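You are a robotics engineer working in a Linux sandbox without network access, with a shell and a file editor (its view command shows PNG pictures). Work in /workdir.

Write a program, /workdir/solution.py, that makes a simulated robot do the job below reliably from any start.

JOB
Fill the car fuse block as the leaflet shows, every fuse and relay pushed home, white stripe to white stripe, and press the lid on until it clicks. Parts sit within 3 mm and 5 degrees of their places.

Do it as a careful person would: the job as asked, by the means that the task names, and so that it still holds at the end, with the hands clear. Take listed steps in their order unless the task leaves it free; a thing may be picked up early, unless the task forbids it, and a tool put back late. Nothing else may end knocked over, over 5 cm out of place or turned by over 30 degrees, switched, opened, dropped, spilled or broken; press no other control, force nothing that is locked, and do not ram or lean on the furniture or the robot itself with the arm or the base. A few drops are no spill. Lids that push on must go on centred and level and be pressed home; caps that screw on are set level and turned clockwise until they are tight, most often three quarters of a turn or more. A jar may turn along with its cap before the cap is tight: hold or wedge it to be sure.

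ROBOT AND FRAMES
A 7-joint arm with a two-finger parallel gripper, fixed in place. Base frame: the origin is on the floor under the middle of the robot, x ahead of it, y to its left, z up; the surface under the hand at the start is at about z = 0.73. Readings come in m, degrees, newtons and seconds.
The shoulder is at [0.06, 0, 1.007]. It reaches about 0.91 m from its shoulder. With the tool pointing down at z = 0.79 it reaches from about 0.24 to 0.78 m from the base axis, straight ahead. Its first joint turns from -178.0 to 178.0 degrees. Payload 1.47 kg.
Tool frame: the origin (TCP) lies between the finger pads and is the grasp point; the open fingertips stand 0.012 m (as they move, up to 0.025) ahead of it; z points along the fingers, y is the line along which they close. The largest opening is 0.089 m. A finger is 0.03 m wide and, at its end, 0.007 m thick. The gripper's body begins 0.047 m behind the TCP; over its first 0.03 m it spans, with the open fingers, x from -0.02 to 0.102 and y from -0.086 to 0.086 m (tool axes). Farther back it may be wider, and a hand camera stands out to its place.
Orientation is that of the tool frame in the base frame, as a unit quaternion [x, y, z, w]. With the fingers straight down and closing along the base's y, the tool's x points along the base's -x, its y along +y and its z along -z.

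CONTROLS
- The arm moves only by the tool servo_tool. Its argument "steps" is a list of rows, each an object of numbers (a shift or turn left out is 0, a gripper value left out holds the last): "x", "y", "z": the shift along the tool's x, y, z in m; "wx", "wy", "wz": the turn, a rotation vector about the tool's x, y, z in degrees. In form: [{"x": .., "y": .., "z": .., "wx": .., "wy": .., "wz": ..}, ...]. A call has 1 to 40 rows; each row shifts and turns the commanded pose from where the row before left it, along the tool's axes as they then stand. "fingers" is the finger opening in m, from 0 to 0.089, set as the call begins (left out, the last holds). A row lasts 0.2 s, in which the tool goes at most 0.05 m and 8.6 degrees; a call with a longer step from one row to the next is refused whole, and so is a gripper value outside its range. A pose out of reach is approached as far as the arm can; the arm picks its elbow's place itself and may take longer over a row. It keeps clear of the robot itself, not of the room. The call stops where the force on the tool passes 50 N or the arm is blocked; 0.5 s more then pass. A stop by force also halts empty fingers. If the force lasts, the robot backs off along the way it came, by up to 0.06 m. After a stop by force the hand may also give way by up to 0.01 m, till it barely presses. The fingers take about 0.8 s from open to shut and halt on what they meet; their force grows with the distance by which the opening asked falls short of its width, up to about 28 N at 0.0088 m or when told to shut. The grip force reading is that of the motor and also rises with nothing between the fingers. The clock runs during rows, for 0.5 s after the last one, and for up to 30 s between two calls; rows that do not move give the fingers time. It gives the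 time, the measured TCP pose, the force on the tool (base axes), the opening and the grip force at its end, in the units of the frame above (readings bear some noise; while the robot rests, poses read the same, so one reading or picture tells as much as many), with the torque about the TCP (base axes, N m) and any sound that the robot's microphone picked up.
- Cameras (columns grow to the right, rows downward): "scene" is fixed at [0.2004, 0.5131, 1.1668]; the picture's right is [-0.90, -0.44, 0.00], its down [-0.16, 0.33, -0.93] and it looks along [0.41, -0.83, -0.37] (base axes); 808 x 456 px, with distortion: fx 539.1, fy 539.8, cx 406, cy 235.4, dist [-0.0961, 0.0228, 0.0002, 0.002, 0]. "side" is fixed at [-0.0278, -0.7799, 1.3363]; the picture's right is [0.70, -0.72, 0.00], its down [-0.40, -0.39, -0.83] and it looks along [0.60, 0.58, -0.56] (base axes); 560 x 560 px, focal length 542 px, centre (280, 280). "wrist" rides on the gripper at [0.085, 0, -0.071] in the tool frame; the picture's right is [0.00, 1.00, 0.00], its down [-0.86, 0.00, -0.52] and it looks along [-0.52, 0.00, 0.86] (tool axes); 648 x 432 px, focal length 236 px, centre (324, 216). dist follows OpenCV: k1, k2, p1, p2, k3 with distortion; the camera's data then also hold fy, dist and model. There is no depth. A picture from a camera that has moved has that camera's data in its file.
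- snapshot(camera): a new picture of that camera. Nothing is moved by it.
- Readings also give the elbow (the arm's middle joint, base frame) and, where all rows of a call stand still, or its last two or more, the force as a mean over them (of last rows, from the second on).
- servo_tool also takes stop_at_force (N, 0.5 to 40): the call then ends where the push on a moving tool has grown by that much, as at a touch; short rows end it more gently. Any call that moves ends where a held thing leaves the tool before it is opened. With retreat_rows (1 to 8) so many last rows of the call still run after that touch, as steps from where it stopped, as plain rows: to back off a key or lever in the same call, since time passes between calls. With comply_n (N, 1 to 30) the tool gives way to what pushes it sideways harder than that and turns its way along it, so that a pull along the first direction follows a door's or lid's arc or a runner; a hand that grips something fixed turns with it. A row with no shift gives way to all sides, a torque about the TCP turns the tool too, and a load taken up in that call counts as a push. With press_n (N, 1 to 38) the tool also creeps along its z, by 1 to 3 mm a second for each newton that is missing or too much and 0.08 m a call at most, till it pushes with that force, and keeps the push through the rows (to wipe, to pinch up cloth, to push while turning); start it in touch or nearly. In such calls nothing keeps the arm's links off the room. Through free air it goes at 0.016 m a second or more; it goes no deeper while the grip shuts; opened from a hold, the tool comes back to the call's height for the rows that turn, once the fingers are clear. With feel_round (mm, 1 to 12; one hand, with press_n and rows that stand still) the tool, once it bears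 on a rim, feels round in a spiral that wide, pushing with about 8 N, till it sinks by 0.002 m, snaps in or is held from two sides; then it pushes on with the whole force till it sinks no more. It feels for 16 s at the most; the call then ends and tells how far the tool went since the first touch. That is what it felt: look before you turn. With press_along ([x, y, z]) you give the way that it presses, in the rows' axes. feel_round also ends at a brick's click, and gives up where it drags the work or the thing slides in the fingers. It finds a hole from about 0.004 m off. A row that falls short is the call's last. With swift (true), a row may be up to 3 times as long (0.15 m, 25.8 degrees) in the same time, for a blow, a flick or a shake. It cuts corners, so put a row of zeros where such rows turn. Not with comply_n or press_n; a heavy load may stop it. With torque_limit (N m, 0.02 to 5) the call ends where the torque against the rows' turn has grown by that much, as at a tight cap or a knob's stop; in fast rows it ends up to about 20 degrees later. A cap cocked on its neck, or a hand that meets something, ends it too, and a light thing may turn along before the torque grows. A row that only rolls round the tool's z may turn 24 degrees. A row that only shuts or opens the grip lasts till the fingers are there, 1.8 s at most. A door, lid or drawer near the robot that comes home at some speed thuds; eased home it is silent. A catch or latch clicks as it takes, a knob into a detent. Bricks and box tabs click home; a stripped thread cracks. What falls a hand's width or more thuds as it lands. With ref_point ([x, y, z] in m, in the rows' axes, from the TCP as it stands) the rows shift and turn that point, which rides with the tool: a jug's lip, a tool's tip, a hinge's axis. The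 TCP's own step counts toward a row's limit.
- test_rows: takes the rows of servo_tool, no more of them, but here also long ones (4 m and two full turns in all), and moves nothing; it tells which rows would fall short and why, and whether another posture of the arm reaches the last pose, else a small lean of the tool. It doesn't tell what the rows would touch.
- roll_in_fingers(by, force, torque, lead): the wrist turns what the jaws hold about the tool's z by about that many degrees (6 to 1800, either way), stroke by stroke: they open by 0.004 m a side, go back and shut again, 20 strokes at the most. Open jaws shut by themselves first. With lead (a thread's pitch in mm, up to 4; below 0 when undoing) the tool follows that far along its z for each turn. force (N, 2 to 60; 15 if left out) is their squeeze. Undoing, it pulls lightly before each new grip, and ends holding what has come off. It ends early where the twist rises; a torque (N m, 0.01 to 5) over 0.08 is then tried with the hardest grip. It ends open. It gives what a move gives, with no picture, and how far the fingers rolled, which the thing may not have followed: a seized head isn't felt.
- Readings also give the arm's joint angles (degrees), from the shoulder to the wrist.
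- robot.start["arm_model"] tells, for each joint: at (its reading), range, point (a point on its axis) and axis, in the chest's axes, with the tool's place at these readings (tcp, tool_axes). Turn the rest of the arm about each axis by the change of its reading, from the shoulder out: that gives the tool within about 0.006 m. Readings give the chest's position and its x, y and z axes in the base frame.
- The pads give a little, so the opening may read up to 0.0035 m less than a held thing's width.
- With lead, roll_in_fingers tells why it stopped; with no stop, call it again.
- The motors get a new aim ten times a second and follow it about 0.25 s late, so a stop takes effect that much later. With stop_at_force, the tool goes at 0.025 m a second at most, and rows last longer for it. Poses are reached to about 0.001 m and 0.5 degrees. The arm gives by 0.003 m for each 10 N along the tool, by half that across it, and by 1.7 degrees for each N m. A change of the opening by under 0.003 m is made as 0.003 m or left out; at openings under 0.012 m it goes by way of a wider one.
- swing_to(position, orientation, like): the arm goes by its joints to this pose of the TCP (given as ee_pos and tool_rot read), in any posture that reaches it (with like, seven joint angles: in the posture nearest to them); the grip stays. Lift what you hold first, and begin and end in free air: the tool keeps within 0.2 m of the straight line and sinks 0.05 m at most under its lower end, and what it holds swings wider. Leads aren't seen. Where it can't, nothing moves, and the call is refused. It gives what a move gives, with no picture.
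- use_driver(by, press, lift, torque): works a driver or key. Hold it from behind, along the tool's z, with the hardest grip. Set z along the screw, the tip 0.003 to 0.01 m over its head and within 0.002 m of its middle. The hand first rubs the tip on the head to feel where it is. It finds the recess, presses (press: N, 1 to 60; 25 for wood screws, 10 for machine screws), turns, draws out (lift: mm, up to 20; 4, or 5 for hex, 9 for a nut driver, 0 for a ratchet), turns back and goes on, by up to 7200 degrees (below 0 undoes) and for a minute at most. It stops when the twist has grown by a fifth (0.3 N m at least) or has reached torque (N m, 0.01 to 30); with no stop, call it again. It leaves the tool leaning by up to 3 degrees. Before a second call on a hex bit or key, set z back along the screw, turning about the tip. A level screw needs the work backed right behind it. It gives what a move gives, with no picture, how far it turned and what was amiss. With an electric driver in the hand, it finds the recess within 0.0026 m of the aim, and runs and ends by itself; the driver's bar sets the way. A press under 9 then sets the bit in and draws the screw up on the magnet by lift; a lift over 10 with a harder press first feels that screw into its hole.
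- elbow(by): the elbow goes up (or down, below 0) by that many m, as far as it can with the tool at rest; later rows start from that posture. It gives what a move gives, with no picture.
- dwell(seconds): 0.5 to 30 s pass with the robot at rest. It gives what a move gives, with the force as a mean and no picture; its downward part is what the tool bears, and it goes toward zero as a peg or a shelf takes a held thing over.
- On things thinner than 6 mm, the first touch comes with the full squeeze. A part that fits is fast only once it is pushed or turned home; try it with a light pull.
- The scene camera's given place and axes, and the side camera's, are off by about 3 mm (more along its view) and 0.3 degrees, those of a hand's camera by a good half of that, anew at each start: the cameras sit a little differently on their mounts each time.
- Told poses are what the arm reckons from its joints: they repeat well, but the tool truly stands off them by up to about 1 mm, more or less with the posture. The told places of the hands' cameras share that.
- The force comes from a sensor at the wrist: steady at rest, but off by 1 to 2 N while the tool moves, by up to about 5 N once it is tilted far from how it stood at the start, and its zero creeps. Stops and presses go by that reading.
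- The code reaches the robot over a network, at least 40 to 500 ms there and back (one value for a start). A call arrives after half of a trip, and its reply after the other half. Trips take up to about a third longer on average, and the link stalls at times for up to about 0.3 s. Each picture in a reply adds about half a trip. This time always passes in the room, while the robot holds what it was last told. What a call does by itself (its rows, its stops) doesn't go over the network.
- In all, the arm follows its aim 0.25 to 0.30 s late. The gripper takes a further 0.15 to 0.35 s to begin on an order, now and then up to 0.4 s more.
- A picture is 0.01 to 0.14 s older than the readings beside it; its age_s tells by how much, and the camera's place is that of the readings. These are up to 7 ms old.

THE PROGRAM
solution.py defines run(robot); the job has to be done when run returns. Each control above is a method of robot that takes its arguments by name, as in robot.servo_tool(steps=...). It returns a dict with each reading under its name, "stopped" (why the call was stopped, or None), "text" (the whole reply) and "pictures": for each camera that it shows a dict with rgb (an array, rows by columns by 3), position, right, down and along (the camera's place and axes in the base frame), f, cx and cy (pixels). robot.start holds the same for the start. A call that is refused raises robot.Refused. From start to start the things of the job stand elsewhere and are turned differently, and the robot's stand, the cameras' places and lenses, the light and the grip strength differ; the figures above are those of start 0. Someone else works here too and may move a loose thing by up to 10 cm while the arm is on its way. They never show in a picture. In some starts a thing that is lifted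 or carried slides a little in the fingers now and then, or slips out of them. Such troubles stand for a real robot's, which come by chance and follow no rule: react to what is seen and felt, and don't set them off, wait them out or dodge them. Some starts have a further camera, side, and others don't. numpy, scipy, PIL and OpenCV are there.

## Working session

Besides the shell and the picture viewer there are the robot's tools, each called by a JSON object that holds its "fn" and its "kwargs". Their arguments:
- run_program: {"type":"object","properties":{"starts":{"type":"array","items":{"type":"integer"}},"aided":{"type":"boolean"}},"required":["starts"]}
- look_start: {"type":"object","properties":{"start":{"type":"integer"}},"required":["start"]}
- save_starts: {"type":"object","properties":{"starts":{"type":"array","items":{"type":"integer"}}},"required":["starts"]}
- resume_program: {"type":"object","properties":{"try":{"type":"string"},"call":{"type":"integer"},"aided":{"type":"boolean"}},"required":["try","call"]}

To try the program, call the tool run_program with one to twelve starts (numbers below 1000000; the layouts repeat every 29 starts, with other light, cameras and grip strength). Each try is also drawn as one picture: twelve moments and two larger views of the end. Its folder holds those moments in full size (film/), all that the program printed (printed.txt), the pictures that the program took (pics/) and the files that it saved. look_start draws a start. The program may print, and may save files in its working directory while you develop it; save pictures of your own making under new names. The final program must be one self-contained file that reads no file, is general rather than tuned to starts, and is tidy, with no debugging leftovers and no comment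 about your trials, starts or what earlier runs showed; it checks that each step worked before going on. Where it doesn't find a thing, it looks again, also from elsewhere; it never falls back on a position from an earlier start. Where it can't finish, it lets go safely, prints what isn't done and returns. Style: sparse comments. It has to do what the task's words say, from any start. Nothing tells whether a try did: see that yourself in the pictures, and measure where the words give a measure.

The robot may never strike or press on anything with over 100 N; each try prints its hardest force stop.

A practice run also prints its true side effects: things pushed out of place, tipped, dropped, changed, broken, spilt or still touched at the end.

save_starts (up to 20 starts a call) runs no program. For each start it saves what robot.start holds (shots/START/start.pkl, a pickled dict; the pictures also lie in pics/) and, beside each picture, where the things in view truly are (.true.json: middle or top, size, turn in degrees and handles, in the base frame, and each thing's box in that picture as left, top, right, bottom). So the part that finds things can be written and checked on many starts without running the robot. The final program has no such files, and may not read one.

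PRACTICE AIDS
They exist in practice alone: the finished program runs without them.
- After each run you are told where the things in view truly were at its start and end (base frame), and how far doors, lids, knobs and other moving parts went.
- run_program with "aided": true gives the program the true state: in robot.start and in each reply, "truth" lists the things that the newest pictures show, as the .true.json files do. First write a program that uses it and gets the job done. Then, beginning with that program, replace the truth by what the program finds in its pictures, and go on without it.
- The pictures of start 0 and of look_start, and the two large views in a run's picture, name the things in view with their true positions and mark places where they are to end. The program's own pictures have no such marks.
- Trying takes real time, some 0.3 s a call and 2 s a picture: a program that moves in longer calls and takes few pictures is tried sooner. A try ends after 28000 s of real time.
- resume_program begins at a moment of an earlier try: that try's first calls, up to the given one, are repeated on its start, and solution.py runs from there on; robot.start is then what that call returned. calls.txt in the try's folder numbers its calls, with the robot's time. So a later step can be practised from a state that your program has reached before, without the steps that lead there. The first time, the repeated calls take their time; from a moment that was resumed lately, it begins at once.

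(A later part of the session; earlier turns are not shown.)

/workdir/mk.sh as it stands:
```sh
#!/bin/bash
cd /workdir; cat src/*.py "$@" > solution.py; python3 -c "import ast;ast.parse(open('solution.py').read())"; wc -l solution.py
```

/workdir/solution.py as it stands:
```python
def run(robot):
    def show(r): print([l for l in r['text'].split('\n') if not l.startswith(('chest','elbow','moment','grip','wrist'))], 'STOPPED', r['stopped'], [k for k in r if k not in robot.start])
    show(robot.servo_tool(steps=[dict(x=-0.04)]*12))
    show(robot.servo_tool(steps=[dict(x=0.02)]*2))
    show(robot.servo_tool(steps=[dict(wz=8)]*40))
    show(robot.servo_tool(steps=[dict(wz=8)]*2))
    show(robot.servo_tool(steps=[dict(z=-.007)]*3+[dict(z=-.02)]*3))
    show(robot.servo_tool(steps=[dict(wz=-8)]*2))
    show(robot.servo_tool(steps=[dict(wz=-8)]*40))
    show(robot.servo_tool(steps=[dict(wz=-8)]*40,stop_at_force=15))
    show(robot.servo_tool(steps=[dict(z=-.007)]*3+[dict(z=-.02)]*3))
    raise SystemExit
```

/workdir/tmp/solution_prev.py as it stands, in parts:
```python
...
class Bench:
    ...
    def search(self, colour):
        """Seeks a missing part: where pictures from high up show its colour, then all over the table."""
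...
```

```bash
cd /workdir && ls runs/036_start21 runs/036_start21/film | head -30; tmp/L 036_start21 470 480 200; tmp/L 036_start22 825 834 200; tmp/L 029_start2 455 462 200; tmp/L 033_start14 133 140 200; (time python3 tmp/t14.py 19 5 3 8) 2>&1 | cut -c1-400
```

```text
runs/036_start21:
calls.txt
film
film.png
log.txt
pics
pics.pkl
printed.txt
solution.py

runs/036_start21/film:
00_0s.png
01_66s.png
02_115s.png
03_198s.png
04_324s.png
05_501s.png
06_772s.png
07_998s.png
08_1230s.png
09_1570s.png
10_1934s.png
11_2277s.png
RECOUNT [420.1 429. 735.8] old [<orange [424. 433.7 733.4] t90 y-40>] new [<orange [426.7 438.9 732.7] t87 y-28>] missing []
MOVE drag 4.34 <yellow [ 33. 655.6 741.7] t87 y-77> lean 0,0 w0 g0.00 -> [ 52. 652.7 741.5]
 838.8 travel<approach {f: 0.0889} [ 27.4 651.3 836.7] F [ 0.4 0. -0. ] w 88.5 [92 43 0 75 0 60 80]
 pic 71 look<approach
 843.4 lower<drag {sf: 3, f: 0.0} [ 28. 652.3 772. ] F [0.2 0.3 0.8] w 0.0 stopped in row 14 
 short 1.3
 844.3 drag<perform [ 28.2 652.1 771.9] F [-0.1 -0.4 2.9] w 0.0 
 846.2 drag<perform {sf: 15} [ 41.6 650.1 771.8] F [-0.4 0.6 3.8] w 0.0 stopped in row 5: the force on the tool passed its limit at 
 848.1 withdraw<drag [ 43.4 649.6 848.3] F [ 0.2 -0.3 -0.4] w 0.0 
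 850.0 travel<face {f: 0.0889} [ 61.2 645.3 850.4] F [ 0.4 -0.2 0.1] w 88.8 [ 99 45 -9 70 -2 68 116]
 pic 72 look<look_round
 1328.9 <genexpr><swing [656.2 21.9 836.8] F [-0.3 0.5 0.7] w 88.8 
 1329.9 swing<travel [657.7 16.9 836.9] F [-0.2 1. 0.8] w 88.8 [ 33 39 -40 93 29 58 159]
 1331.0 travel<approach {f: 0.0889} [657.9 16.6 837.4] F [-0.2 0.6 0.7] w 88.8 [ 33 39 -40 93 29 58 159]
 pic 119 look<approach
 1335.5 lower<drag {sf: 3, f: 0.0} [657.6 17.1 772.4] F [-0.6 0.6 1.2] w 0.0 stopped in row 12 
 short 0.7
 1336.4 drag<perform [657.7 17.1 772.3] F [-2. 0.7 4.2] w 0.0 
 1338.0 drag<perform {sf: 15} [659.9 7.4 772.5] F [0.1 0.1 1.7] w 0.0 stopped in row 5: the force on the tool passed its limit at 
 1339.9 withdraw<drag [659.1 8.7 848.7] F [-0.3 0.6 0.7] w 0.0 
 1343.8 travel<face {f: 0.0889} [658.2 -30.2 851.5] F [-0.3 0.7 0.8] w 88.8 [ 23 34 -28 94 7 54 81]
 741.2 withdraw<release [644.1 103.5 850.7] F [-0.5 0.2 -0.5] w 14.4 
MOVE drag 4.37 <red [484.5 371.9 742.6] t87 y34> lean 0,0 w0 g0.00 -> [489.5 362.6 742.4]
 746.8 travel<approach {f: 0.0889} [485.1 365. 850.2] F [-0.3 0.4 -0.6] w 88.4 [ 45 24 -4 104 2 50 -85]
 pic 65 look<approach
 751.6 lower<drag {sf: 3, f: 0.0} [485.5 365.7 772.4] F [-0.1 0. -0.7] w 0.0 stopped in row 12: the force on the tool passed its limit at 
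 short 0.8
 752.6 drag<perform [485.5 366. 772.2] F [-1.2 -3.7 12. ] w 0.0 
 753.4 drag<perform {sf: 4} [485.1 366.1 772.3] F [ 0.5 -0.1 0.7] w 0.0 stopped in row 1 
 220.7 travel<run {f: 0.0889} [ 607.3 -137.9 845.8] F [-0.4 -0. 0.1] w 88.6 [ -9 25 -5 103 2 50 -10]
 pic 37 run<<module>
 225.8 lower<run {sf: 3, f: 0.0} [ 607.2 -137.9 771. ] F [-0.3 0.1 0.6] w 0.0 stopped in row 14 
 short -1.1
 226.6 run<<module> [ 607.4 -138. 770.9] F [-0.7 0.4 2. ] w 0.0 
 229.1 run<<module> {sf: 15} [ 607.2 -113.1 771.6] F [-0.6 0.4 1. ] w 0.0 stopped in row 10: the force on the tool passed its limit at 
 230.9 withdraw<run [ 607.1 -113.4 849.3] F [-0.6 0.1 0.2] w 0.0 
 232.6 fingers<run {f: 0.06} [ 607.5 -114.1 850. ] F [-0.3 0.2 0.2] w 59.5 
3 114s 31 ora:drag3.6(0,0) yel:drag3.8(0,0) gre:drag4.4(0,0) lid:seat1.1(20,20)
5 153s 36 ora:drag3.9(0,0) yel:drag3.7(0,0) ora:rest4.0(3,0) gre:drag4.4(0,0) lid:rest1.3(40,40) lid:seat0.1(0,0)
8 60s 30 ora:drag3.8(0,0) gre:rest4.0(3,0) lid:seat0.7(10,10)
multiprocessing.pool.RemoteTraceback: 
"""
Traceback (most recent call last):
  File "/workdir/tmp/t14.py", line 7, in work
    b,pl=bench_of(s); log=[]; t0=time.time()
         ~~~~~~~~^^^
  File "/workdir/tmp/t14.py", line 4, in bench_of
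    kin,g,K,P=scene(s); arm=Arm.__new__(Arm); arm.kin,arm.ground=kin,g
              ~~~~~^^^
  File "<string>", line 38, in scene
KeyError: 19
"""

The above exception was the direct cause of the following exception:

Traceback (most recent call last):
  File "/workdir/tmp/t14.py", line 20, in <module>
    with Pool(2) as pool: pool.map(work,list(map(int,sys.argv[1:] or SETS)),1)
                          ~~~~~~~~^^^^^^^^^^^^^^^^^^^^^^^^^^^^^^^^^^^^^^^^^^^^
KeyError: 19

real	2m56.546s
user	5m2.335s
sys	0m17.483s
```

```bash
cd /workdir && cat tmp/drags.py; python3 tmp/drags.py 22 | cut -c1-150 | tail -75
```

```text
import glob,re,sys,numpy as np
num=lambda s:np.array(re.findall(r'-?[\d.]+',s),float)
for f in sorted(glob.glob('/workdir/runs/*/log.txt')):
    r=f.split('/')[-2]
    if r<sys.argv[1]: continue
    L=open(f).read().split('\n'); out=[]
    for i,l in enumerate(L):
        if l.startswith('MOVE drag'):
            a,b=[num(x) for x in re.findall(r'\[(.*?)\]',l)]; t,y=map(int,re.search(r't(\d+) y(-?\d+)',l).groups())
            D=[m for m in L[i+1:i+14] if 'drag<perform' in m]
            if len(D)<2: continue
            p,q=[num(re.search(r'\[(.*?)\]',m).group(1)) for m in D[:2]]
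            capdir=np.array([np.sin(np.radians(y)),-np.cos(np.radians(y))]); o=a[:2]-4.5*capdir
            d=b[:2]-o; ang=np.degrees(np.arccos(d@capdir/np.linalg.norm(d)))
            out.append(f"z{a[2]-730:.0f} t{t} a{ang:.0f} {np.linalg.norm((q-p)[:2]):.0f}/{np.linalg.norm(d):.0f}{'S' if 'stopped' in D[1] else ''}")
    if out: print(r,' | '.join(out[:9]))
```

```bash
cd /workdir && cat > tmp/drags2.py <<'EOF'
import glob,re,sys,numpy as np
from collections import defaultdict
num=lambda s:np.array(re.findall(r'-?[\d.]+',s),float)
S=defaultdict(list)
for f in sorted(glob.glob('/workdir/runs/*/log.txt')):
    r=f.split('/')[-2]
    if r<sys.argv[1]: continue
    L=open(f).read().split('\n')
    for i,l in enumerate(L):
        if l.startswith('MOVE drag'):
            a,b=[num(x) for x in re.findall(r'\[(.*?)\]',l)]; t,y=map(int,re.search(r't(\d+) y(-?\d+)',l).groups())
            lean=abs(int(re.search(r'lean (-?\d+)',l).group(1)))
            j=next((k for k in range(i+1,len(L)) if L[k].startswith(('MOVE','RECOUNT'))),len(L))
            D=[m for m in L[i+1:j] if 'drag<perform' in m]
            if len(D)<2 or t>130: continue
            spike=any('passed its' in m for m in L[i:j]); 
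            p,q=[num(re.search(r'\[(.*?)\]',m).group(1)) for m in D[:2]]
            col=re.search(r'<(\w+)',l).group(1); m=re.search(r'new .*?<'+col+r' \[(.*?)\]',L[j]) if j<len(L) else None
            went=np.linalg.norm((num(m.group(1))-a)[:2]) if m else -1
            S[(lean,'floor' if a[2]>738 else 'table')].append(f"{went:.0f}/{np.linalg.norm((q-p)[:2]):.0f}{'X' if spike else 'S' if 'stopped' in D[1] else ''}")
for k in sorted(S): print(k,len(S[k]),' '.join(S[k]))
EOF
python3 tmp/drags2.py 022
```

```text
(0, 'floor') 57 13/51 14/17S 27/5X 4/0X 19/7S 6/12S 53/49 3/2S 0/4S 13/13S 30/29 13/15 14/15 23/32S 26/15 12/6S 1/4S 2/2S -1/7S -1/10S -1/2S -1/2S -1/33S 23/3S -1/4S -1/1S -1/18S -1/7S -1/2S -1/12S 3/17 27/10S 14/3S 34/42S 11/4S 16/15 0/3S 2/8S 28/29 3/13 19/30 20/15 35/14X 14/14 15/15 14/15 16/15 14/15 14/14 16/36 1/25 0/24 9/46 4/10X 13/28 32/30 11/14
(0, 'table') 22 60/60 16/15 2/3S 1/13 14/14S 21/29 13/19 27/30 22/16 14/14 5/14 13/12 32/33 13/14 5/1S 17/15 28/30 31/30 15/17 21/15 16/15 -1/118
(10, 'floor') 6 15/26S 31/29 10/16 15/16 2/8S 13/14
(10, 'table') 1 15/14
(20, 'floor') 2 12/14 4/30
(20, 'table') 5 6/9S 3/4S 14/15S 7/26 6/12
(35, 'floor') 1 12/13
(50, 'table') 1 29/32
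```

```bash
cd /workdir && ./mk.sh exp/dev.py
```

```text
1921 solution.py
```

{"fn": "run_program", "kwargs": {"starts": [3,5,6,8,12,18,19,20,25,27,28], "aided": true}}

```text
start 3: the program ran to its end; ended at 1827 s after 879 calls; force stops 0; side effects: none; picture: runs/049_start3/film.png
truly, at the start (base frame, m): car fuse block middle [0.637, 0.306, 0.75], turned 89.0 degrees; green maxi fuse middle [0.453, 0.47, 0.743], turned -137.0 degrees; red maxi fuse middle [0.551, 0.537, 0.738], turned 135.0 degrees; yellow maxi fuse middle [0.445, 0.584, 0.738], turned -40.0 degrees; orange maxi fuse middle [0.503, 0.599, 0.737], turned 157.0 degrees; yellow maxi fuse middle [0.309, 0.455, 0.734], turned -122.0 degrees; orange maxi fuse middle [0.372, 0.522, 0.734], turned 137.0 degrees; blue maxi fuse middle [0.538, 0.402, 0.738], turned 60.0 degrees; green maxi fuse middle [0.418, 0.347, 0.739], turned -128.0 degrees; grey cube relay middle [0.442, 0.527, 0.761], turned 135.0 degrees; black cube relay middle [0.418, 0.43, 0.753], turned 137.0 degrees; black cube relay middle [0.482, 0.566, 0.761], turned 135.0 degrees; purple cube relay middle [0.323, 0.51, 0.744], turned -25.0 degrees; fuse block lid middle [0.841, 0.083, 0.758], turned -70.0 degrees; fuse and relay board middle [0.466, 0.463, 0.742], turned -45.0 degrees
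truly, at the end (base frame, m): car fuse block middle [0.637, 0.306, 0.75], turned 89.0 degrees; green maxi fuse middle [0.676, 0.368, 0.774], turned -91.0 degrees; red maxi fuse middle [0.642, 0.285, 0.774], turned 89.0 degrees; yellow maxi fuse middle [0.674, 0.242, 0.775], turned -91.0 degrees; orange maxi fuse middle [0.643, 0.369, 0.775], turned 89.0 degrees; yellow maxi fuse middle [0.642, 0.327, 0.775], turned -91.0 degrees; orange maxi fuse middle [0.675, 0.285, 0.774], turned 89.0 degrees; blue maxi fuse middle [0.675, 0.326, 0.775], turned -91.0 degrees; green maxi fuse middle [0.641, 0.243, 0.775], turned -91.0 degrees; grey cube relay middle [0.6, 0.244, 0.777], turned -91.0 degrees; black cube relay middle [0.601, 0.328, 0.777], turned -91.0 degrees; black cube relay middle [0.601, 0.286, 0.777], turned -91.0 degrees; purple cube relay middle [0.602, 0.37, 0.777], turned -91.0 degrees; fuse block lid middle [0.637, 0.306, 0.79], turned -91.0 degrees; fuse and relay board middle [0.46, 0.463, 0.742], turned -47.0 degrees; fuse block leaflet middle [0.896, 0.437, 0.863], turned -47.0 degrees
{'something is in the way': 1, 'the part slipped out': 1, 'things have moved': 3}

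start 5: the program ran to its end; ended at 1917 s after 892 calls; force stops 0; side effects: none; picture: runs/049_start5/film.png
truly, at the start (base frame, m): car fuse block middle [0.68, 0.199, 0.75], turned -118.0 degrees; green maxi fuse middle [0.506, 0.349, 0.743], turned -135.0 degrees; red maxi fuse middle [0.483, 0.264, 0.734], turned 123.0 degrees; yellow maxi fuse middle [0.491, 0.493, 0.734], turned 124.0 degrees; orange maxi fuse middle [0.531, 0.393, 0.743], turned -148.0 degrees; yellow maxi fuse middle [0.594, 0.413, 0.743], turned -50.0 degrees; orange maxi fuse middle [0.662, 0.376, 0.734], turned -33.0 degrees; blue maxi fuse middle [0.437, 0.492, 0.734], turned -5.0 degrees; green maxi fuse middle [0.558, 0.45, 0.743], turned 48.0 degrees; grey cube relay middle [0.53, 0.527, 0.744], turned 19.0 degrees; black cube relay middle [0.546, 0.307, 0.753], turned -62.0 degrees; black cube relay middle [0.382, 0.404, 0.744], turned 24.0 degrees; purple cube relay middle [0.444, 0.31, 0.744], turned -156.0 degrees; fuse block lid middle [0.889, 0.031, 0.758], turned -100.0 degrees; fuse and relay board middle [0.537, 0.392, 0.742], turned -45.0 degrees
truly, at the end (base frame, m): car fuse block middle [0.68, 0.199, 0.75], turned -118.0 degrees; green maxi fuse middle [0.706, 0.257, 0.775], turned 62.0 degrees; red maxi fuse middle [0.686, 0.22, 0.775], turned 62.0 degrees; yellow maxi fuse middle [0.677, 0.273, 0.775], turned 62.0 degrees; orange maxi fuse middle [0.657, 0.236, 0.775], turned 62.0 degrees; yellow maxi fuse middle [0.666, 0.183, 0.775], turned -118.0 degrees; orange maxi fuse middle [0.646, 0.146, 0.775], turned 62.0 degrees; blue maxi fuse middle [0.637, 0.199, 0.775], turned -118.0 degrees; green maxi fuse middle [0.617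, 0.162, 0.775], turned 62.0 degrees; grey cube relay middle [0.742, 0.238, 0.777], turned 62.0 degrees; black cube relay middle [0.722, 0.201, 0.777], turned 61.0 degrees; black cube relay middle [0.702, 0.164, 0.777], turned 62.0 degrees; purple cube relay middle [0.682, 0.127, 0.777], turned 61.0 degrees; fuse block lid middle [0.68, 0.199, 0.79], turned 62.0 degrees; fuse and relay board middle [0.534, 0.389, 0.742], turned -45.0 degrees; fuse block leaflet middle [0.876, 0.44, 0.863], turned -57.0 degrees
{'the part slipped out': 2, 'things have moved': 1}

start 6: the program ran to its end; ended at 1201 s after 675 calls; force stops 1, the hardest at 50 N; side effects: none; picture: runs/049_start6/film.png
truly, at the start (base frame, m): car fuse block middle [0.523, 0.232, 0.75], turned 57.0 degrees; green maxi fuse middle [0.437, 0.326, 0.74], turned -6.0 degrees; red maxi fuse middle [0.447, 0.619, 0.734], turned 161.0 degrees; yellow maxi fuse middle [0.586, 0.529, 0.734], turned -48.0 degrees; orange maxi fuse middle [0.516, 0.498, 0.743], turned -133.0 degrees; yellow maxi fuse middle [0.29, 0.487, 0.734], turned -9.0 degrees; orange maxi fuse middle [0.624, 0.43, 0.734], turned -171.0 degrees; blue maxi fuse middle [0.395, 0.48, 0.759], turned -50.0 degrees; green maxi fuse middle [0.518, 0.363, 0.737], turned -158.0 degrees; grey cube relay middle [0.442, 0.527, 0.761], turned 135.0 degrees; black cube relay middle [0.337, 0.514, 0.744], turned -86.0 degrees; black cube relay middle [0.482, 0.566, 0.761], turned 135.0 degrees; purple cube relay middle [0.397, 0.553, 0.744], turned 19.0 degrees; fuse block lid middle [0.761, 0.129, 0.758], turned 136.0 degrees; fuse and relay board middle [0.466, 0.463, 0.742], turned -45.0 degrees
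truly, at the end (base frame, m): car fuse block middle [0.523, 0.232, 0.75], turned 57.0 degrees; green maxi fuse middle [0.493, 0.176, 0.775], turned 57.0 degrees; red maxi fuse middle [0.516, 0.212, 0.775], turned 57.0 degrees; yellow maxi fuse middle [0.521, 0.158, 0.775], turned 57.0 degrees; orange maxi fuse middle [0.544, 0.193, 0.775], turned 57.0 degrees; yellow maxi fuse middle [0.539, 0.247, 0.775], turned 57.0 degrees; orange maxi fuse middle [0.561, 0.282, 0.775], turned 57.0 degrees; blue maxi fuse middle [0.566, 0.229, 0.775], turned 57.0 degrees; green maxi fuse middle [0.589, 0.264, 0.775], turned -123.0 degrees; grey cube relay middle [0.459, 0.198, 0.777], turned -123.0 degrees; black cube relay middle [0.481, 0.234, 0.777], turned -123.0 degrees; black cube relay middle [0.504, 0.269, 0.777], turned -122.0 degrees; purple cube relay middle [0.527, 0.304, 0.777], turned -122.0 degrees; fuse block lid middle [0.523, 0.232, 0.79], turned 57.0 degrees; fuse and relay board middle [0.463, 0.471, 0.742], turned -45.0 degrees
{'the part was wedged': 1, 'things have moved': 1}

start 8: the program ran to its end; ended at 1257 s after 715 calls; force stops 2, the hardest at 50 N; side effects: none; picture: runs/049_start8/film.png
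truly, at the start (base frame, m): car fuse block middle [0.516, -0.284, 0.75], turned -165.0 degrees; green maxi fuse middle [0.68, 0.028, 0.753], turned 20.0 degrees; red maxi fuse middle [0.647, -0.115, 0.734], turned -131.0 degrees; yellow maxi fuse middle [0.641, 0.075, 0.758], turned 112.0 degrees; orange maxi fuse middle [0.486, -0.082, 0.738], turned 20.0 degrees; yellow maxi fuse middle [0.488, 0.067, 0.739], turned -15.0 degrees; orange maxi fuse middle [0.665, -0.051, 0.743], turned 8.0 degrees; blue maxi fuse middle [0.49, 0.021, 0.739], turned -9.0 degrees; green maxi fuse middle [0.602, -0.02, 0.743], turned 171.0 degrees; grey cube relay middle [0.697, 0.114, 0.744], turned 130.0 degrees; black cube relay middle [0.56, 0.125, 0.744], turned -133.0 degrees; black cube relay middle [0.745, -0.047, 0.744], turned 17.0 degrees; purple cube relay middle [0.552, 0.006, 0.753], turned -2.0 degrees; fuse block lid middle [0.594, -0.517, 0.758], turned 168.0 degrees; fuse and relay board middle [0.607, -0.002, 0.742], turned -90.0 degrees
truly, at the end (base frame, m): car fuse block middle [0.516, -0.284, 0.75], turned -165.0 degrees; green maxi fuse middle [0.575, -0.263, 0.775], turned 15.0 degrees; red maxi fuse middle [0.535, -0.274, 0.775], turned -165.0 degrees; yellow maxi fuse middle [0.494, -0.284, 0.775], turned 15.0 degrees; orange maxi fuse middle [0.454, -0.295, 0.774], turned 15.0 degrees; yellow maxi fuse middle [0.567, -0.231, 0.775], turned -165.0 degrees; orange maxi fuse middle [0.527, -0.242, 0.775], turned -165.0 degrees; blue maxi fuse middle [0.486, -0.253, 0.775], turned -165.0 degrees; green maxi fuse middle [0.445, -0.263, 0.775], turned -165.0 degrees; grey cube relay middle [0.586, -0.302, 0.777], turned 15.0 degrees; black cube relay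 middle [0.505, -0.324, 0.777], turned 15.0 degrees; black cube relay middle [0.546, -0.313, 0.777], turned 15.0 degrees; purple cube relay middle [0.465, -0.335, 0.777], turned 15.0 degrees; fuse block lid middle [0.516, -0.284, 0.79], turned 15.0 degrees; fuse and relay board middle [0.603, -0.001, 0.742], turned -90.0 degrees; fuse block leaflet middle [0.902, -0.223, 0.863], turned -93.0 degrees
{}

start 12: the program ran to its end; ended at 1383 s after 794 calls; force stops 0; side effects: none; picture: runs/049_start12/film.png
truly, at the start (base frame, m): car fuse block middle [0.557, -0.223, 0.75], turned 24.0 degrees; green maxi fuse middle [0.547, -0.077, 0.742], turned -9.0 degrees; red maxi fuse middle [0.483, 0.037, 0.738], turned 13.0 degrees; yellow maxi fuse middle [0.667, 0.012, 0.743], turned -15.0 degrees; orange maxi fuse middle [0.55, 0.014, 0.743], turned -159.0 degrees; yellow maxi fuse middle [0.5, 0.115, 0.734], turned 165.0 degrees; orange maxi fuse middle [0.577, 0.096, 0.739], turned 100.0 degrees; blue maxi fuse middle [0.717, -0.102, 0.734], turned -56.0 degrees; green maxi fuse middle [0.615, 0.027, 0.749], turned -91.0 degrees; grey cube relay middle [0.634, 0.129, 0.744], turned 87.0 degrees; black cube relay middle [0.664, -0.056, 0.753], turned 58.0 degrees; black cube relay middle [0.726, 0.084, 0.746], turned 6.0 degrees; purple cube relay middle [0.591, 0.128, 0.744], turned 117.0 degrees; fuse block lid middle [0.549, -0.467, 0.758], turned 136.0 degrees; fuse and relay board middle [0.607, -0.002, 0.742], turned -90.0 degrees
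truly, at the end (base frame, m): car fuse block middle [0.557, -0.223, 0.75], turned 24.0 degrees; green maxi fuse middle [0.63, -0.231, 0.775], turned 24.0 degrees; red maxi fuse middle [0.54, -0.236, 0.775], turned -156.0 degrees; yellow maxi fuse middle [0.515, -0.283, 0.775], turned 24.0 degrees; orange maxi fuse middle [0.553, -0.266, 0.775], turned 24.0 degrees; yellow maxi fuse middle [0.578, -0.219, 0.774], turned -156.0 degrees; orange maxi fuse middle [0.616, -0.201, 0.775], turned -156.0 degrees; blue maxi fuse middle [0.592, -0.249, 0.775], turned 24.0 degrees; green maxi fuse middle [0.502, -0.254, 0.775], turned 24.0 degrees; grey cube relay middle [0.485, -0.216, 0.777], turned -155.0 degrees; black cube relay middle [0.561, -0.181, 0.777], turned -155.0 degrees; black cube relay middle [0.523, -0.199, 0.777], turned -155.0 degrees; purple cube relay middle [0.599, -0.164, 0.777], turned -156.0 degrees; fuse block lid middle [0.557, -0.223, 0.79], turned -155.0 degrees; fuse and relay board middle [0.597, 0.004, 0.742], turned -90.0 degrees; fuse block leaflet middle [0.879, -0.192, 0.863], turned -96.0 degrees
{'things have moved': 1}

start 18: the program ran to its end; ended at 1299 s after 727 calls; force stops 1, the hardest at 50 N; side effects: none; picture: runs/049_start18/film.png
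truly, at the start (base frame, m): car fuse block middle [0.328, 0.518, 0.75], turned 134.0 degrees; green maxi fuse middle [0.215, 0.734, 0.734], turned 73.0 degrees; red maxi fuse middle [-0.025, 0.67, 0.734], turned 177.0 degrees; yellow maxi fuse middle [0.088, 0.661, 0.747], turned -124.0 degrees; orange maxi fuse middle [0.177, 0.555, 0.742], turned 100.0 degrees; yellow maxi fuse middle [0.184, 0.484, 0.738], turned 125.0 degrees; orange maxi fuse middle [0.001, 0.572, 0.734], turned 177.0 degrees; blue maxi fuse middle [0.191, 0.611, 0.741], turned 136.0 degrees; green maxi fuse middle [0.083, 0.477, 0.734], turned 106.0 degrees; grey cube relay middle [0.146, 0.735, 0.744], turned 177.0 degrees; black cube relay middle [0.04, 0.523, 0.761], turned -90.0 degrees; black cube relay middle [-0.021, 0.622, 0.744], turned -101.0 degrees; purple cube relay middle [0.04, 0.579, 0.761], turned 90.0 degrees; fuse block lid middle [0.54, 0.492, 0.758], turned -92.0 degrees; fuse and relay board middle [0.102, 0.607, 0.742], turned 0.0 degrees
truly, at the end (base frame, m): car fuse block middle [0.328, 0.518, 0.75], turned 134.0 degrees; green maxi fuse middle [0.311, 0.589, 0.775], turned 134.0 degrees; red maxi fuse middle [0.347, 0.506, 0.775], turned -46.0 degrees; yellow maxi fuse middle [0.399, 0.5, 0.775], turned -46.0 degrees; orange maxi fuse middle [0.288, 0.566, 0.775], turned 134.0 degrees; yellow maxi fuse middle [0.317, 0.536, 0.775], turned 134.0 degrees; orange maxi fuse middle [0.37, 0.53, 0.774], turned 134.0 degrees; blue maxi fuse middle [0.341, 0.559, 0.775], turned 134.0 degrees; green maxi fuse middle [0.376, 0.476, 0.775], turned -46.0 degrees; grey cube relay middle [0.347, 0.448, 0.777], turned -45.0 degrees; black cube relay middle [0.288,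 0.508, 0.777], turned -46.0 degrees; black cube relay middle [0.317, 0.478, 0.777], turned -45.0 degrees; purple cube relay middle [0.258, 0.538, 0.777], turned -46.0 degrees; fuse block lid middle [0.328, 0.518, 0.79], turned 134.0 degrees; fuse and relay board middle [0.103, 0.606, 0.742], turned 0.0 degrees; fuse block leaflet middle [0.351, 0.901, 0.863], turned -11.0 degrees
{'a pose is out of reach': 1, 'the fingertips missed the part': 1}

start 19: the program ran to its end; ended at 1614 s after 920 calls; force stops 1, the hardest at 50 N; side effects: none; picture: runs/049_start19/film.png
truly, at the start (base frame, m): car fuse block middle [0.347, 0.568, 0.75], turned 107.0 degrees; green maxi fuse middle [0.089, 0.715, 0.743], turned 1.0 degrees; red maxi fuse middle [0.001, 0.71, 0.734], turned -15.0 degrees; yellow maxi fuse middle [0.244, 0.752, 0.734], turned -150.0 degrees; orange maxi fuse middle [0.16, 0.599, 0.743], turned -81.0 degrees; yellow maxi fuse middle [0.186, 0.777, 0.738], turned -85.0 degrees; orange maxi fuse middle [0.19, 0.651, 0.743], turned -127.0 degrees; blue maxi fuse middle [0.081, 0.602, 0.743], turned 75.0 degrees; green maxi fuse middle [0.133, 0.533, 0.738], turned -103.0 degrees; grey cube relay middle [0.077, 0.787, 0.744], turned 89.0 degrees; black cube relay middle [0.039, 0.526, 0.744], turned 180.0 degrees; black cube relay middle [-0.012, 0.765, 0.744], turned 109.0 degrees; purple cube relay middle [-0.007, 0.613, 0.744], turned -109.0 degrees; fuse block lid middle [0.568, 0.574, 0.758], turned -11.0 degrees
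truly, at the end (base frame, m): car fuse block middle [0.347, 0.568, 0.75], turned 107.0 degrees; green maxi fuse middle [0.365, 0.639, 0.775], turned 107.0 degrees; red maxi fuse middle [0.358, 0.549, 0.775], turned -73.0 degrees; yellow maxi fuse middle [0.346, 0.589, 0.775], turned 107.0 degrees; orange maxi fuse middle [0.39, 0.559, 0.775], turned 107.0 degrees; yellow maxi fuse middle [0.402, 0.518, 0.775], turned 107.0 degrees; orange maxi fuse middle [0.334, 0.629, 0.775], turned 107.0 degrees; blue maxi fuse middle [0.378, 0.599, 0.775], turned 107.0 degrees; green maxi fuse middle [0.37, 0.509, 0.775], turned 107.0 degrees; grey cube relay middle [0.331, 0.497, 0.777], turned -73.0 degrees; black cube relay middle [0.319, 0.537, 0.777], turned -73.0 degrees; black cube relay middle [0.307, 0.577, 0.777], turned -73.0 degrees; purple cube relay middle [0.294, 0.617, 0.777], turned -74.0 degrees; fuse block lid middle [0.347, 0.568, 0.79], turned -73.0 degrees; fuse and relay board middle [0.101, 0.652, 0.742], turned -1.0 degrees; fuse block leaflet middle [0.304, 0.927, 0.863], turned 3.0 degrees
{'the fingertips missed the part': 1, 'things have moved': 1}

start 20: the program ran to its end; ended at 1485 s after 934 calls; force stops 1, the hardest at 50 N; side effects: none; picture: runs/049_start20/film.png
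truly, at the start (base frame, m): car fuse block middle [0.495, -0.222, 0.75], turned 169.0 degrees; green maxi fuse middle [0.647, 0.117, 0.734], turned -114.0 degrees; red maxi fuse middle [0.622, -0.011, 0.759], turned -180.0 degrees; yellow maxi fuse middle [0.606, 0.104, 0.734], turned -143.0 degrees; orange maxi fuse middle [0.603, -0.075, 0.743], turned 178.0 degrees; yellow maxi fuse middle [0.634, 0.03, 0.751], turned -180.0 degrees; orange maxi fuse middle [0.732, -0.013, 0.734], turned -178.0 degrees; blue maxi fuse middle [0.508, 0.119, 0.734], turned -77.0 degrees; green maxi fuse middle [0.549, -0.033, 0.743], turned 154.0 degrees; grey cube relay middle [0.698, 0.108, 0.744], turned -109.0 degrees; black cube relay middle [0.487, 0.011, 0.749], turned 160.0 degrees; black cube relay middle [0.691, 0.06, 0.761], turned 90.0 degrees; purple cube relay middle [0.564, 0.03, 0.761], turned 3.0 degrees; fuse block lid middle [0.621, -0.433, 0.758], turned 20.0 degrees; fuse and relay board middle [0.607, -0.002, 0.742], turned -90.0 degrees
truly, at the end (base frame, m): car fuse block middle [0.495, -0.222, 0.75], turned 169.0 degrees; green maxi fuse middle [0.557, -0.229, 0.775], turned 169.0 degrees; red maxi fuse middle [0.516, -0.221, 0.776], turned -11.0 degrees; yellow maxi fuse middle [0.564, -0.197, 0.775], turned 169.0 degrees; orange maxi fuse middle [0.523, -0.189, 0.775], turned 169.0 degrees; yellow maxi fuse middle [0.475, -0.213, 0.775], turned 169.0 degrees; orange maxi fuse middle [0.434, -0.204, 0.775], turned 169.0 degrees; blue maxi fuse middle [0.482, -0.18, 0.775], turned 169.0 degrees; green maxi fuse middle [0.441, -0.172, 0.775], turned 169.0 degrees; grey cube relay middle [0.55, -0.27, 0.777], turned -11.0 degrees; black cube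 relay middle [0.508, -0.261, 0.777], turned -11.0 degrees; black cube relay middle [0.467, -0.253, 0.777], turned -11.0 degrees; purple cube relay middle [0.426, -0.245, 0.777], turned -11.0 degrees; fuse block lid middle [0.495, -0.222, 0.79], turned 169.0 degrees
{'the part was wedged': 2, 'a pose is out of reach': 2, 'the block, board or lid is not to be seen': 1, 'the fingers met something on the way down': 1}

start 25: the program ran to its end; ended at 1229 s after 738 calls; force stops 0; side effects: none; picture: runs/049_start25/film.png
truly, at the start (base frame, m): car fuse block middle [0.546, -0.199, 0.75], turned 118.0 degrees; green maxi fuse middle [0.481, 0.004, 0.738], turned 40.0 degrees; red maxi fuse middle [0.704, -0.069, 0.734], turned 179.0 degrees; yellow maxi fuse middle [0.5, -0.053, 0.738], turned 120.0 degrees; orange maxi fuse middle [0.557, -0.062, 0.734], turned 173.0 degrees; yellow maxi fuse middle [0.663, 0.187, 0.734], turned -68.0 degrees; orange maxi fuse middle [0.736, 0.192, 0.734], turned -53.0 degrees; blue maxi fuse middle [0.728, 0.02, 0.738], turned -172.0 degrees; green maxi fuse middle [0.606, -0.033, 0.743], turned 100.0 degrees; grey cube relay middle [0.555, 0.051, 0.753], turned 0.0 degrees; black cube relay middle [0.693, 0.12, 0.761], turned 82.0 degrees; black cube relay middle [0.592, 0.177, 0.744], turned 130.0 degrees; purple cube relay middle [0.649, -0.064, 0.748], turned -110.0 degrees; fuse block lid middle [0.643, -0.433, 0.758], turned -103.0 degrees; fuse and relay board middle [0.607, 0.048, 0.742], turned -90.0 degrees
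truly, at the end (base frame, m): car fuse block middle [0.546, -0.199, 0.75], turned 118.0 degrees; green maxi fuse middle [0.55, -0.125, 0.775], turned 118.0 degrees; red maxi fuse middle [0.56, -0.215, 0.775], turned -62.0 degrees; yellow maxi fuse middle [0.609, -0.236, 0.775], turned -62.0 degrees; orange maxi fuse middle [0.521, -0.141, 0.775], turned -62.0 degrees; yellow maxi fuse middle [0.541, -0.178, 0.775], turned -62.0 degrees; orange maxi fuse middle [0.589, -0.2, 0.775], turned -62.0 degrees; blue maxi fuse middle [0.57, -0.162, 0.775], turned -62.0 degrees; green maxi fuse middle [0.58, -0.252, 0.775], turned 118.0 degrees; grey cube relay middle [0.544, -0.271, 0.777], turned -62.0 degrees; black cube relay middle [0.524, -0.234, 0.777], turned -62.0 degrees; black cube relay middle [0.504, -0.197, 0.777], turned -62.0 degrees; purple cube relay middle [0.485, -0.16, 0.777], turned -62.0 degrees; fuse block lid middle [0.546, -0.199, 0.79], turned -62.0 degrees; fuse and relay board middle [0.601, 0.051, 0.742], turned -92.0 degrees; fuse block leaflet middle [0.918, -0.097, 0.863], turned -90.0 degrees
{'the part was wedged': 1, 'things have moved': 3}

start 27: the program ran to its end; ended at 1192 s after 692 calls; force stops 1, the hardest at 50 N; side effects: none; picture: runs/049_start27/film.png
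truly, at the start (base frame, m): car fuse block middle [0.645, 0.242, 0.75], turned -132.0 degrees; green maxi fuse middle [0.508, 0.494, 0.743], turned 47.0 degrees; red maxi fuse middle [0.476, 0.325, 0.738], turned -75.0 degrees; yellow maxi fuse middle [0.473, 0.632, 0.734], turned -62.0 degrees; orange maxi fuse middle [0.326, 0.471, 0.734], turned -148.0 degrees; yellow maxi fuse middle [0.43, 0.413, 0.743], turned -146.0 degrees; orange maxi fuse middle [0.359, 0.503, 0.734], turned -128.0 degrees; blue maxi fuse middle [0.589, 0.43, 0.734], turned -136.0 degrees; green maxi fuse middle [0.531, 0.368, 0.734], turned -138.0 degrees; grey cube relay middle [0.398, 0.364, 0.746], turned -146.0 degrees; black cube relay middle [0.359, 0.399, 0.744], turned -129.0 degrees; black cube relay middle [0.391, 0.566, 0.744], turned -169.0 degrees; purple cube relay middle [0.54, 0.577, 0.744], turned -84.0 degrees; fuse block lid middle [0.836, 0.116, 0.758], turned 134.0 degrees; fuse and relay board middle [0.466, 0.463, 0.742], turned -45.0 degrees
truly, at the end (base frame, m): car fuse block middle [0.645, 0.242, 0.75], turned -132.0 degrees; green maxi fuse middle [0.574, 0.22, 0.775], turned 48.0 degrees; red maxi fuse middle [0.655, 0.261, 0.775], turned 48.0 degrees; yellow maxi fuse middle [0.627, 0.229, 0.775], turned -132.0 degrees; orange maxi fuse middle [0.599, 0.198, 0.775], turned -132.0 degrees; yellow maxi fuse middle [0.659, 0.314, 0.775], turned 48.0 degrees; orange maxi fuse middle [0.631, 0.283, 0.775], turned -132.0 degrees; blue maxi fuse middle [0.602, 0.252, 0.775], turned -132.0 degrees; green maxi fuse middle [0.683, 0.292, 0.775], turned -132.0 degrees; grey cube relay middle [0.714, 0.264, 0.777], turned 48.0 degrees; black cube relay middle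 [0.657, 0.202, 0.777], turned 48.0 degrees; black cube relay middle [0.686, 0.233, 0.777], turned 48.0 degrees; purple cube relay middle [0.629, 0.171, 0.777], turned 48.0 degrees; fuse block lid middle [0.645, 0.242, 0.79], turned 48.0 degrees; fuse and relay board middle [0.464, 0.462, 0.742], turned -45.0 degrees; fuse block leaflet middle [0.792, 0.589, 0.863], turned -46.0 degrees
{'things have moved': 1}

start 28: the program ran to its end; ended at 1276 s after 772 calls; force stops 1, the hardest at 50 N; side effects: none; picture: runs/049_start28/film.png
truly, at the start (base frame, m): car fuse block middle [0.667, -0.204, 0.75], turned 176.0 degrees; green maxi fuse middle [0.615, 0.188, 0.734], turned -42.0 degrees; red maxi fuse middle [0.606, -0.039, 0.742], turned 0.0 degrees; yellow maxi fuse middle [0.686, 0.078, 0.753], turned -167.0 degrees; orange maxi fuse middle [0.609, 0.056, 0.743], turned -10.0 degrees; yellow maxi fuse middle [0.432, 0.022, 0.734], turned -140.0 degrees; orange maxi fuse middle [0.602, 0.151, 0.737], turned -179.0 degrees; blue maxi fuse middle [0.483, -0.057, 0.734], turned 94.0 degrees; green maxi fuse middle [0.659, -0.044, 0.738], turned 2.0 degrees; grey cube relay middle [0.665, 0.149, 0.744], turned -86.0 degrees; black cube relay middle [0.553, 0.022, 0.753], turned 91.0 degrees; black cube relay middle [0.495, 0.161, 0.744], turned -122.0 degrees; purple cube relay middle [0.558, 0.153, 0.744], turned 91.0 degrees; fuse block lid middle [0.634, -0.435, 0.758], turned 112.0 degrees
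truly, at the end (base frame, m): car fuse block middle [0.667, -0.204, 0.75], turned 176.0 degrees; green maxi fuse middle [0.73, -0.204, 0.775], turned -4.0 degrees; red maxi fuse middle [0.688, -0.2, 0.775], turned 176.0 degrees; yellow maxi fuse middle [0.646, -0.197, 0.775], turned 176.0 degrees; orange maxi fuse middle [0.691, -0.167, 0.775], turned 176.0 degrees; yellow maxi fuse middle [0.733, -0.171, 0.775], turned 176.0 degrees; orange maxi fuse middle [0.604, -0.194, 0.775], turned 176.0 degrees; blue maxi fuse middle [0.649, -0.164, 0.775], turned -4.0 degrees; green maxi fuse middle [0.607, -0.161, 0.774], turned 176.0 degrees; grey cube relay middle [0.727, -0.245, 0.777], turned -5.0 degrees; black cube relay middle [0.643, -0.238, 0.777], turned -5.0 degrees; black cube relay middle [0.685, -0.241, 0.777], turned -4.0 degrees; purple cube relay middle [0.601, -0.235, 0.777], turned -4.0 degrees; fuse block lid middle [0.667, -0.204, 0.79], turned 175.0 degrees; fuse and relay board middle [0.602, 0.044, 0.742], turned -91.0 degrees; fuse block leaflet middle [0.916, -0.168, 0.863], turned -83.0 degrees
{'the part slipped out': 2, 'the fingers did not close on the part': 1}
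```

```bash
cd /workdir; cp -r src bak/src_ctx8a; tmp/S 049 60; grep -c FELLSHORT runs/049*/log.txt | tr '\n' ' '; grep -n "FELLSHORT\|REFUSED" runs/049*/log.txt | sed 's/  */ /g' | cut -c1-220 | head -40
```

```text
049_start12: moves  5 drag 7 rest 13 seat 8 slot 4 stand  feel 4 swings 6 recounts 8 locates 5
766:things have moved;
049_start18: moves  6 drag 6 rest 13 seat 8 slot 2 stand  feel 5 swings 3 recounts 5 locates 3
572: 898.6 bear<push_home [369.6 528.1 815.6] F [-0.9 -0.8 2;643:a pose is out of reach;650:the fingertips missed the part;
049_start19: moves  8 drag 9 rest 13 seat 8 slot 4 stand  feel 7 swings 6 recounts 10 locates 3
622: 985.6 drag<perform {'stop_at_force': 15} [ 94. 715. 771;854:the fingertips missed the part;883:things have moved;
049_start20: moves  2 rest 15 seat 8 slot 2 stand  feel 5 swings 9 recounts 21 locates 7
205: 296.3 bear<push_home [ 506.8 -261.2 819.9] F [ 0.4 0. -;250:the part was wedged;255:a pose is out of reach;282:the block, board or lid is not to be seen;394:the fingers met something on the way down;506:the part was wedged;511:a pose is out of reach;
049_start25: moves  1 drag 3 rest 14 seat 9 slot 4 stand  feel 2 swings 7 recounts 6 locates 3
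54:the part was wedged;314:things have moved;602:things have moved;749:things have moved;
049_start27: moves  3 rest 13 seat 9 slot 4 stand  feel 4 swings 4 recounts 1 locates 3
388: 590.0 bear<push_home [622.7 229.2 815.8] F [-0.6 -0.4 1;683:things have moved;
049_start28: moves  1 drag 6 rest 14 seat 8 slot 4 stand  feel 3 swings 6 recounts 6 locates 5
192: 293.7 bear<push_home [ 683.9 -241.9 819.2] F [-0.7 0.4 ;549:the part slipped out;575:the part slipped out;732:the fingers did not close on the part;
049_start3: moves  5 drag 7 rest 14 seat 9 slot 2 stand  feel 4 swings 5 recounts 10 locates 3
123:something is in the way;277:the part slipped out;297:things have moved;310:things have moved;792:things have moved;
049_start5: moves  7 drag 8 rest 14 seat 9 slot 4 stand  feel 4 swings 6 recounts 10 locates 4
722:the part slipped out;831:things have moved;869:the part slipped out;
049_start6: moves  4 rest 14 seat 9 slot 2 stand  feel 7 swings 4 recounts 3 locates 3
101: 152.3 bear<push_home [505.1 270. 819.7] F [ 0. -0.1 0. ;478:the part was wedged;612:things have moved;
049_start8: moves  1 drag 5 rest 13 seat 7 slot 4 stand  feel 2 swings 8 recounts 2 locates 3
288: 452.9 bear<push_home [ 492.5 -285.2 816.4] F [-0.5 0.1 ;759: 1183.8 bear<push_home [ 445.3 -263.2 816.1] F [ 0. -0.2;
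runs/049_start12/log.txt:0 runs/049_start18/log.txt:0 runs/049_start19/log.txt:1 runs/049_start20/log.txt:1 runs/049_start25/log.txt:0 runs/049_start27/log.txt:0 runs/049_start28/log.txt:0 runs/049_start3/log.txt:1 runs/049_start5/log.txt:0 runs/049_start6/log.txt:0 runs/049_start8/log.txt:0 runs/049_start19/log.txt:870: 1396.0 withdraw<drag [283.2 736.9 841.5] F [-0.1 0.4 -0.5] w 0.0 FELLSHORT row 6 (row 6: the arm is stretched; short by 0.012 m and 0.0 d
runs/049_start20/log.txt:254: 341.2 travel<lay_down [642. -8.9 839.7] F [ 0.5 -0.4 -3.1] w 9.0 [ 0 71 -4 25 4 114 0] FELLSHORT row 2 (row 2: the arm is stretched; short by 0.025 m and 0.0 d
runs/049_start3/log.txt:121: 203.7 lower<perform {'stop_at_force': 3} [210.7 493.1 771.4] F [2.9 0. 1.1] w 28.0 FELLSHORT row 5 (row 5: the arm would meet the robot's body; short by 0.
```

```bash
cd /workdir && tmp/L 049_start20 207 300 170 | grep -v "^ pic"
```

```text
 298.4 withdraw<push_home [ 507. -260.6 850.5] F [ 0.3 -0.2 0.1] w 0.0 
MOVE seat 0.11 <red [621.6 -10.2 758.8] t0 y0> lean 0,0 w9 g0.06 -> [ 516.4 -221.1 770. ]
 306.5 travel<approach {f: 0.0889} [620.8 -9.5 849.8] F [ 0.5 -0.2 0. ] w 88.9 [ 5 24 -7 104 4 50 -4]
 310.6 lower<take {sf: 3, f: 0.0149} [620.9 -9.6 786. ] F [ 0.4 -0.3 0.3] w 14.4 
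 short 0.0
 312.0 fingers<take {f: 0.0} [621. -9.8 786.1] F [ 0.4 -0.6 0.3] w 9.0 
 313.6 comes_free<take [620.8 -9.1 789.5] F [ 0.1 -0.3 -2.6] w 8.6 
 314.9 comes_free<take [621.1 -9.2 786.5] F [ 0. -0.5 -0.8] w 8.6 
 315.9 stroke<prise [621.1 -9.3 786.3] F [-4.4 0.4 9.3] w 8.6 
 316.9 stroke<prise [625.2 -9.6 787. ] F [ 0.5 -0.1 10.4] w 8.6 
 held <red [622.1 -9.2 760.5] t7 y-3> [('red', [0.623, -0.01, 0.76], 178.0, 7, [0.741, 0.779])]
 318.1 stroke<prise [629.7 -9.5 788.2] F [-1. -0.1 13.5] w 8.6 
 held <red [622.9 -9.3 762.5] t15 y-2> [('red', [0.624, -0.01, 0.762], 178.0, 14, [0.741, 0.782])]
 319.4 stroke<prise [633.8 -10. 788.6] F [ 1.3 -0.3 12.6] w 8.6 
 held <red [623.4 -9.5 764.3] t23 y-3> [('red', [0.624, -0.01, 0.763], 177.0, 22, [0.742, 0.785])]
 320.7 stroke<prise [637.7 -10. 788.7] F [ 2. -0.4 14.2] w 8.6 
 held <red [623.9 -9.6 765.8] t31 y-3> [('red', [0.625, -0.01, 0.765], 177.0, 30, [0.743, 0.787])]
 322.0 stroke<prise [636.9 -9.7 788.8] F [ 0.5 -1. -2.1] w 8.6 
 323.6 comes_free<prise [637.2 -9. 792.5] F [ 0.3 -0.4 -2.9] w 8.6 
 324.8 comes_free<prise [637.1 -9.2 789.2] F [ 0.2 -0.6 -1.7] w 8.6 
 326.0 fingers<prise {f: 0.0149} [637.2 -9.4 789.7] F [ 0.3 -0.3 -0.3] w 14.4 
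 327.5 prise<take [626.5 -9.1 792.3] F [ 0.3 -0.2 0.3] w 14.4 
 328.7 fingers<prise {f: 0.0} [626.8 -9.2 792.4] F [ 0.5 -0.2 0.3] w 9.0 
 329.7 stroke<prise [627. -9.3 792.2] F [-4.7 0.1 10.6] w 9.0 
 330.7 stroke<prise [631.4 -9. 792.7] F [ 2.1 -0.4 7.7] w 9.0 
 held <red [624.9 -8.9 767.4] t38 y-2> [('red', [0.625, -0.009, 0.766], 177.0, 37, [0.744, 0.789])]
 331.9 stroke<prise [636. -9.3 792.6] F [-0.3 0.3 13.7] w 9.0 
 held <red [625.9 -8.8 768.8] t46 y-2> [('red', [0.626, -0.009, 0.767], 177.0, 45, [0.745, 0.79])]
 333.2 stroke<prise [640.1 -9.5 791.9] F [ 2.4 -0.8 12.9] w 9.0 
 held <red [627.2 -9. 769.7] t54 y-2> [('red', [0.627, -0.009, 0.768], 177.0, 53, [0.746, 0.79])]
 334.5 stroke<prise [644. -9.7 790.5] F [ 5.4 -0.8 11. ] w 9.0 
 held <red [628.1 -9.1 770.2] t62 y-2> [('red', [0.628, -0.009, 0.769], 178.0, 60, [0.748, 0.79])]
 335.7 stroke<prise [642.8 -9.3 790.9] F [ 0.5 -1.2 0.1] w 9.0 
 337.5 comes_free<prise [644.1 -9.3 794.4] F [ 0.6 -0.3 -0.9] w 9.0 
SNAG the part was wedged
 339.7 withdraw<recover [644. -8.3 814.9] F [ 0.4 -0.4 -3.1] w 9.0 
 test 9 (row 6: the arm is stretched; short by 0.012 m and 1.0 degrees; another posture 
 test 32 (row 16: joint 7 at its end ; short by 0.005 m and 6.0 degrees; another posture 
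 341.2 travel<lay_down [642. -8.9 839.7] F [ 0.5 -0.4 -3.1] w 9.0 [ 0 71 -4 25 4 114 0] FELLSHORT row 2 (row 2: the arm is stretched; short by 0.025 m and 0.0 d
SNAG a pose is out of reach
 345.5 travel<lay_down [512.2 341.5 815.2] F [ 0.8 -0.3 -1.9] w 9.0 [ 33 60 5 49 -3 101 3]
 347.4 lower<lay_down {sf: 3} [512.5 341.5 793. ] F [ 0.1 -0.5 -2.1] w 9.0 stopped in row 5 
 short 23.4
 350.0 fingers<release {f: 0.015} [512.5 341.4 793. ] F [ 0.3 -0.6 -0.1] w 15.6 
 351.6 withdraw<release [512.5 341.3 854.8] F [ 0.4 -0.8 0.2] w 15.6 
 355.5 travel<face {f: 0.0889} [517.1 322. 852.4] F [ 0.6 -0.4 0.4] w 88.9 [ 46 24 -9 105 -7 50 91]
 359.9 travel<face {f: 0.0889} [462.7 315.6 847. ] F [ 0.6 -0.4 0.3] w 88.9 [ 19 9 18 136 9 14 -39]
 364.3 travel<face {f: 0.0889} [472.6 325.1 840.2] F [ 0.5 -0.3 0.1] w 88.9 [ 10 25 28 107 -7 55 -140]
RECOUNT [505. 335.8 775.3] old [] new [] missing ['red']
 370.0 travel<face {f: 0.0889} [635.1 8.9 839.1] F [ 0.5 -0.3 0.3] w 88.9 [ -7 27 5 102 9 50 -92]
 374.5 travel<face {f: 0.0889} [649.1 -19.4 839. ] F [ 0.4 -0.3 0.2] w 88.9 [ 20 27 -23 107 8 38 25]
 378.9 travel<face {f: 0.0889} [617.2 -20.2 839.3] F [ 0.3 -0.4 0.2] w 88.9 [ 35 39 -44 94 22 65 130]
 383.0 travel<face {f: 0.0889} [540.7 75.9 894.8] F [ 0.4 -0.4 0.2] w 88.9 [ 47 6 -35 125 -7 45 67]
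 387.5 travel<face {f: 0.0889} [540.7 -80. 894.7] F [ 0.6 -0.5 0.1] w 88.9 [ 20 6 -33 124 17 47 -74]
 390.1 travel<face {f: 0.0889} [ 540.7 -80.1 1004.5] F [ 0.5 -0.4 0.2] w 88.9 [ 20 -1 -33 113 9 63 -66]
 394.5 travel<face {f: 0.0889} [ 540.6 75.1 1004.8] F [ 0.4 -0.5 0. ] w 88.9 [ 28 -1 -15 113 -10 63 67]
SNAG the block, board or lid is not to be seen
 396.5 withdraw<recover [ 540.8 75.1 1025. ] F [ 0.5 -0.5 0.2] w 88.9 
 401.8 travel<face {f: 0.0889} [ 358.4 -394.1 1045. ] F [ 0.3 -0.7 0.1] w 88.9 [ 3 -28 -50 131 -37 40 26]
 404.5 travel<face {f: 0.0889} [ 504.3 -215.2 1044.5] F [ 0.6 -0.5 0.2] w 88.9 [ 21 -24 -43 133 -29 37 21]
 407.1 travel<face {f: 0.0889} [ 552.6 2.2 1045.2] F [ 0.4 -0.3 0.2] w 88.9 [ 37 -21 -34 134 -22 34 16]
 409.7 travel<face {f: 0.0889} [ 497.5 225.6 1045.7] F [ 0.3 -0.2 0.4] w 88.9 [ 53 -20 -24 134 -15 33 11]
 415.4 travel<face {f: 0.0889} [498.9 320.8 839.1] F [ 0.4 -0.4 -0. ] w 88.9 [ 57 30 -22 99 6 60 141]
 419.8 travel<face {f: 0.0889} [510.4 331.4 841.7] F [ 0.5 -0.3 0.2] w 88.9 [ 41 19 -4 118 -6 31 36]
 424.2 travel<face {f: 0.0889} [457.6 326.5 847.8] F [ 0.4 -0.3 0.1] w 88.9 [ 18 12 18 126 11 32 -96]
RECOUNT [505.8 338.9 735.2] old [] new [] missing ['red']
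 431.0 travel<face {f: 0.0889} [ 588.4 -197.6 838.3] F [ 0.3 -0.3 0.1] w 88.9 [ -17 29 -7 98 14 58 -125]
 431.8 travel<face [ 588.4 -197.6 838.3] F [ 0.3 -0.4 0.1] w 88.9 [ -17 29 -7 98 14 58 -125]
```

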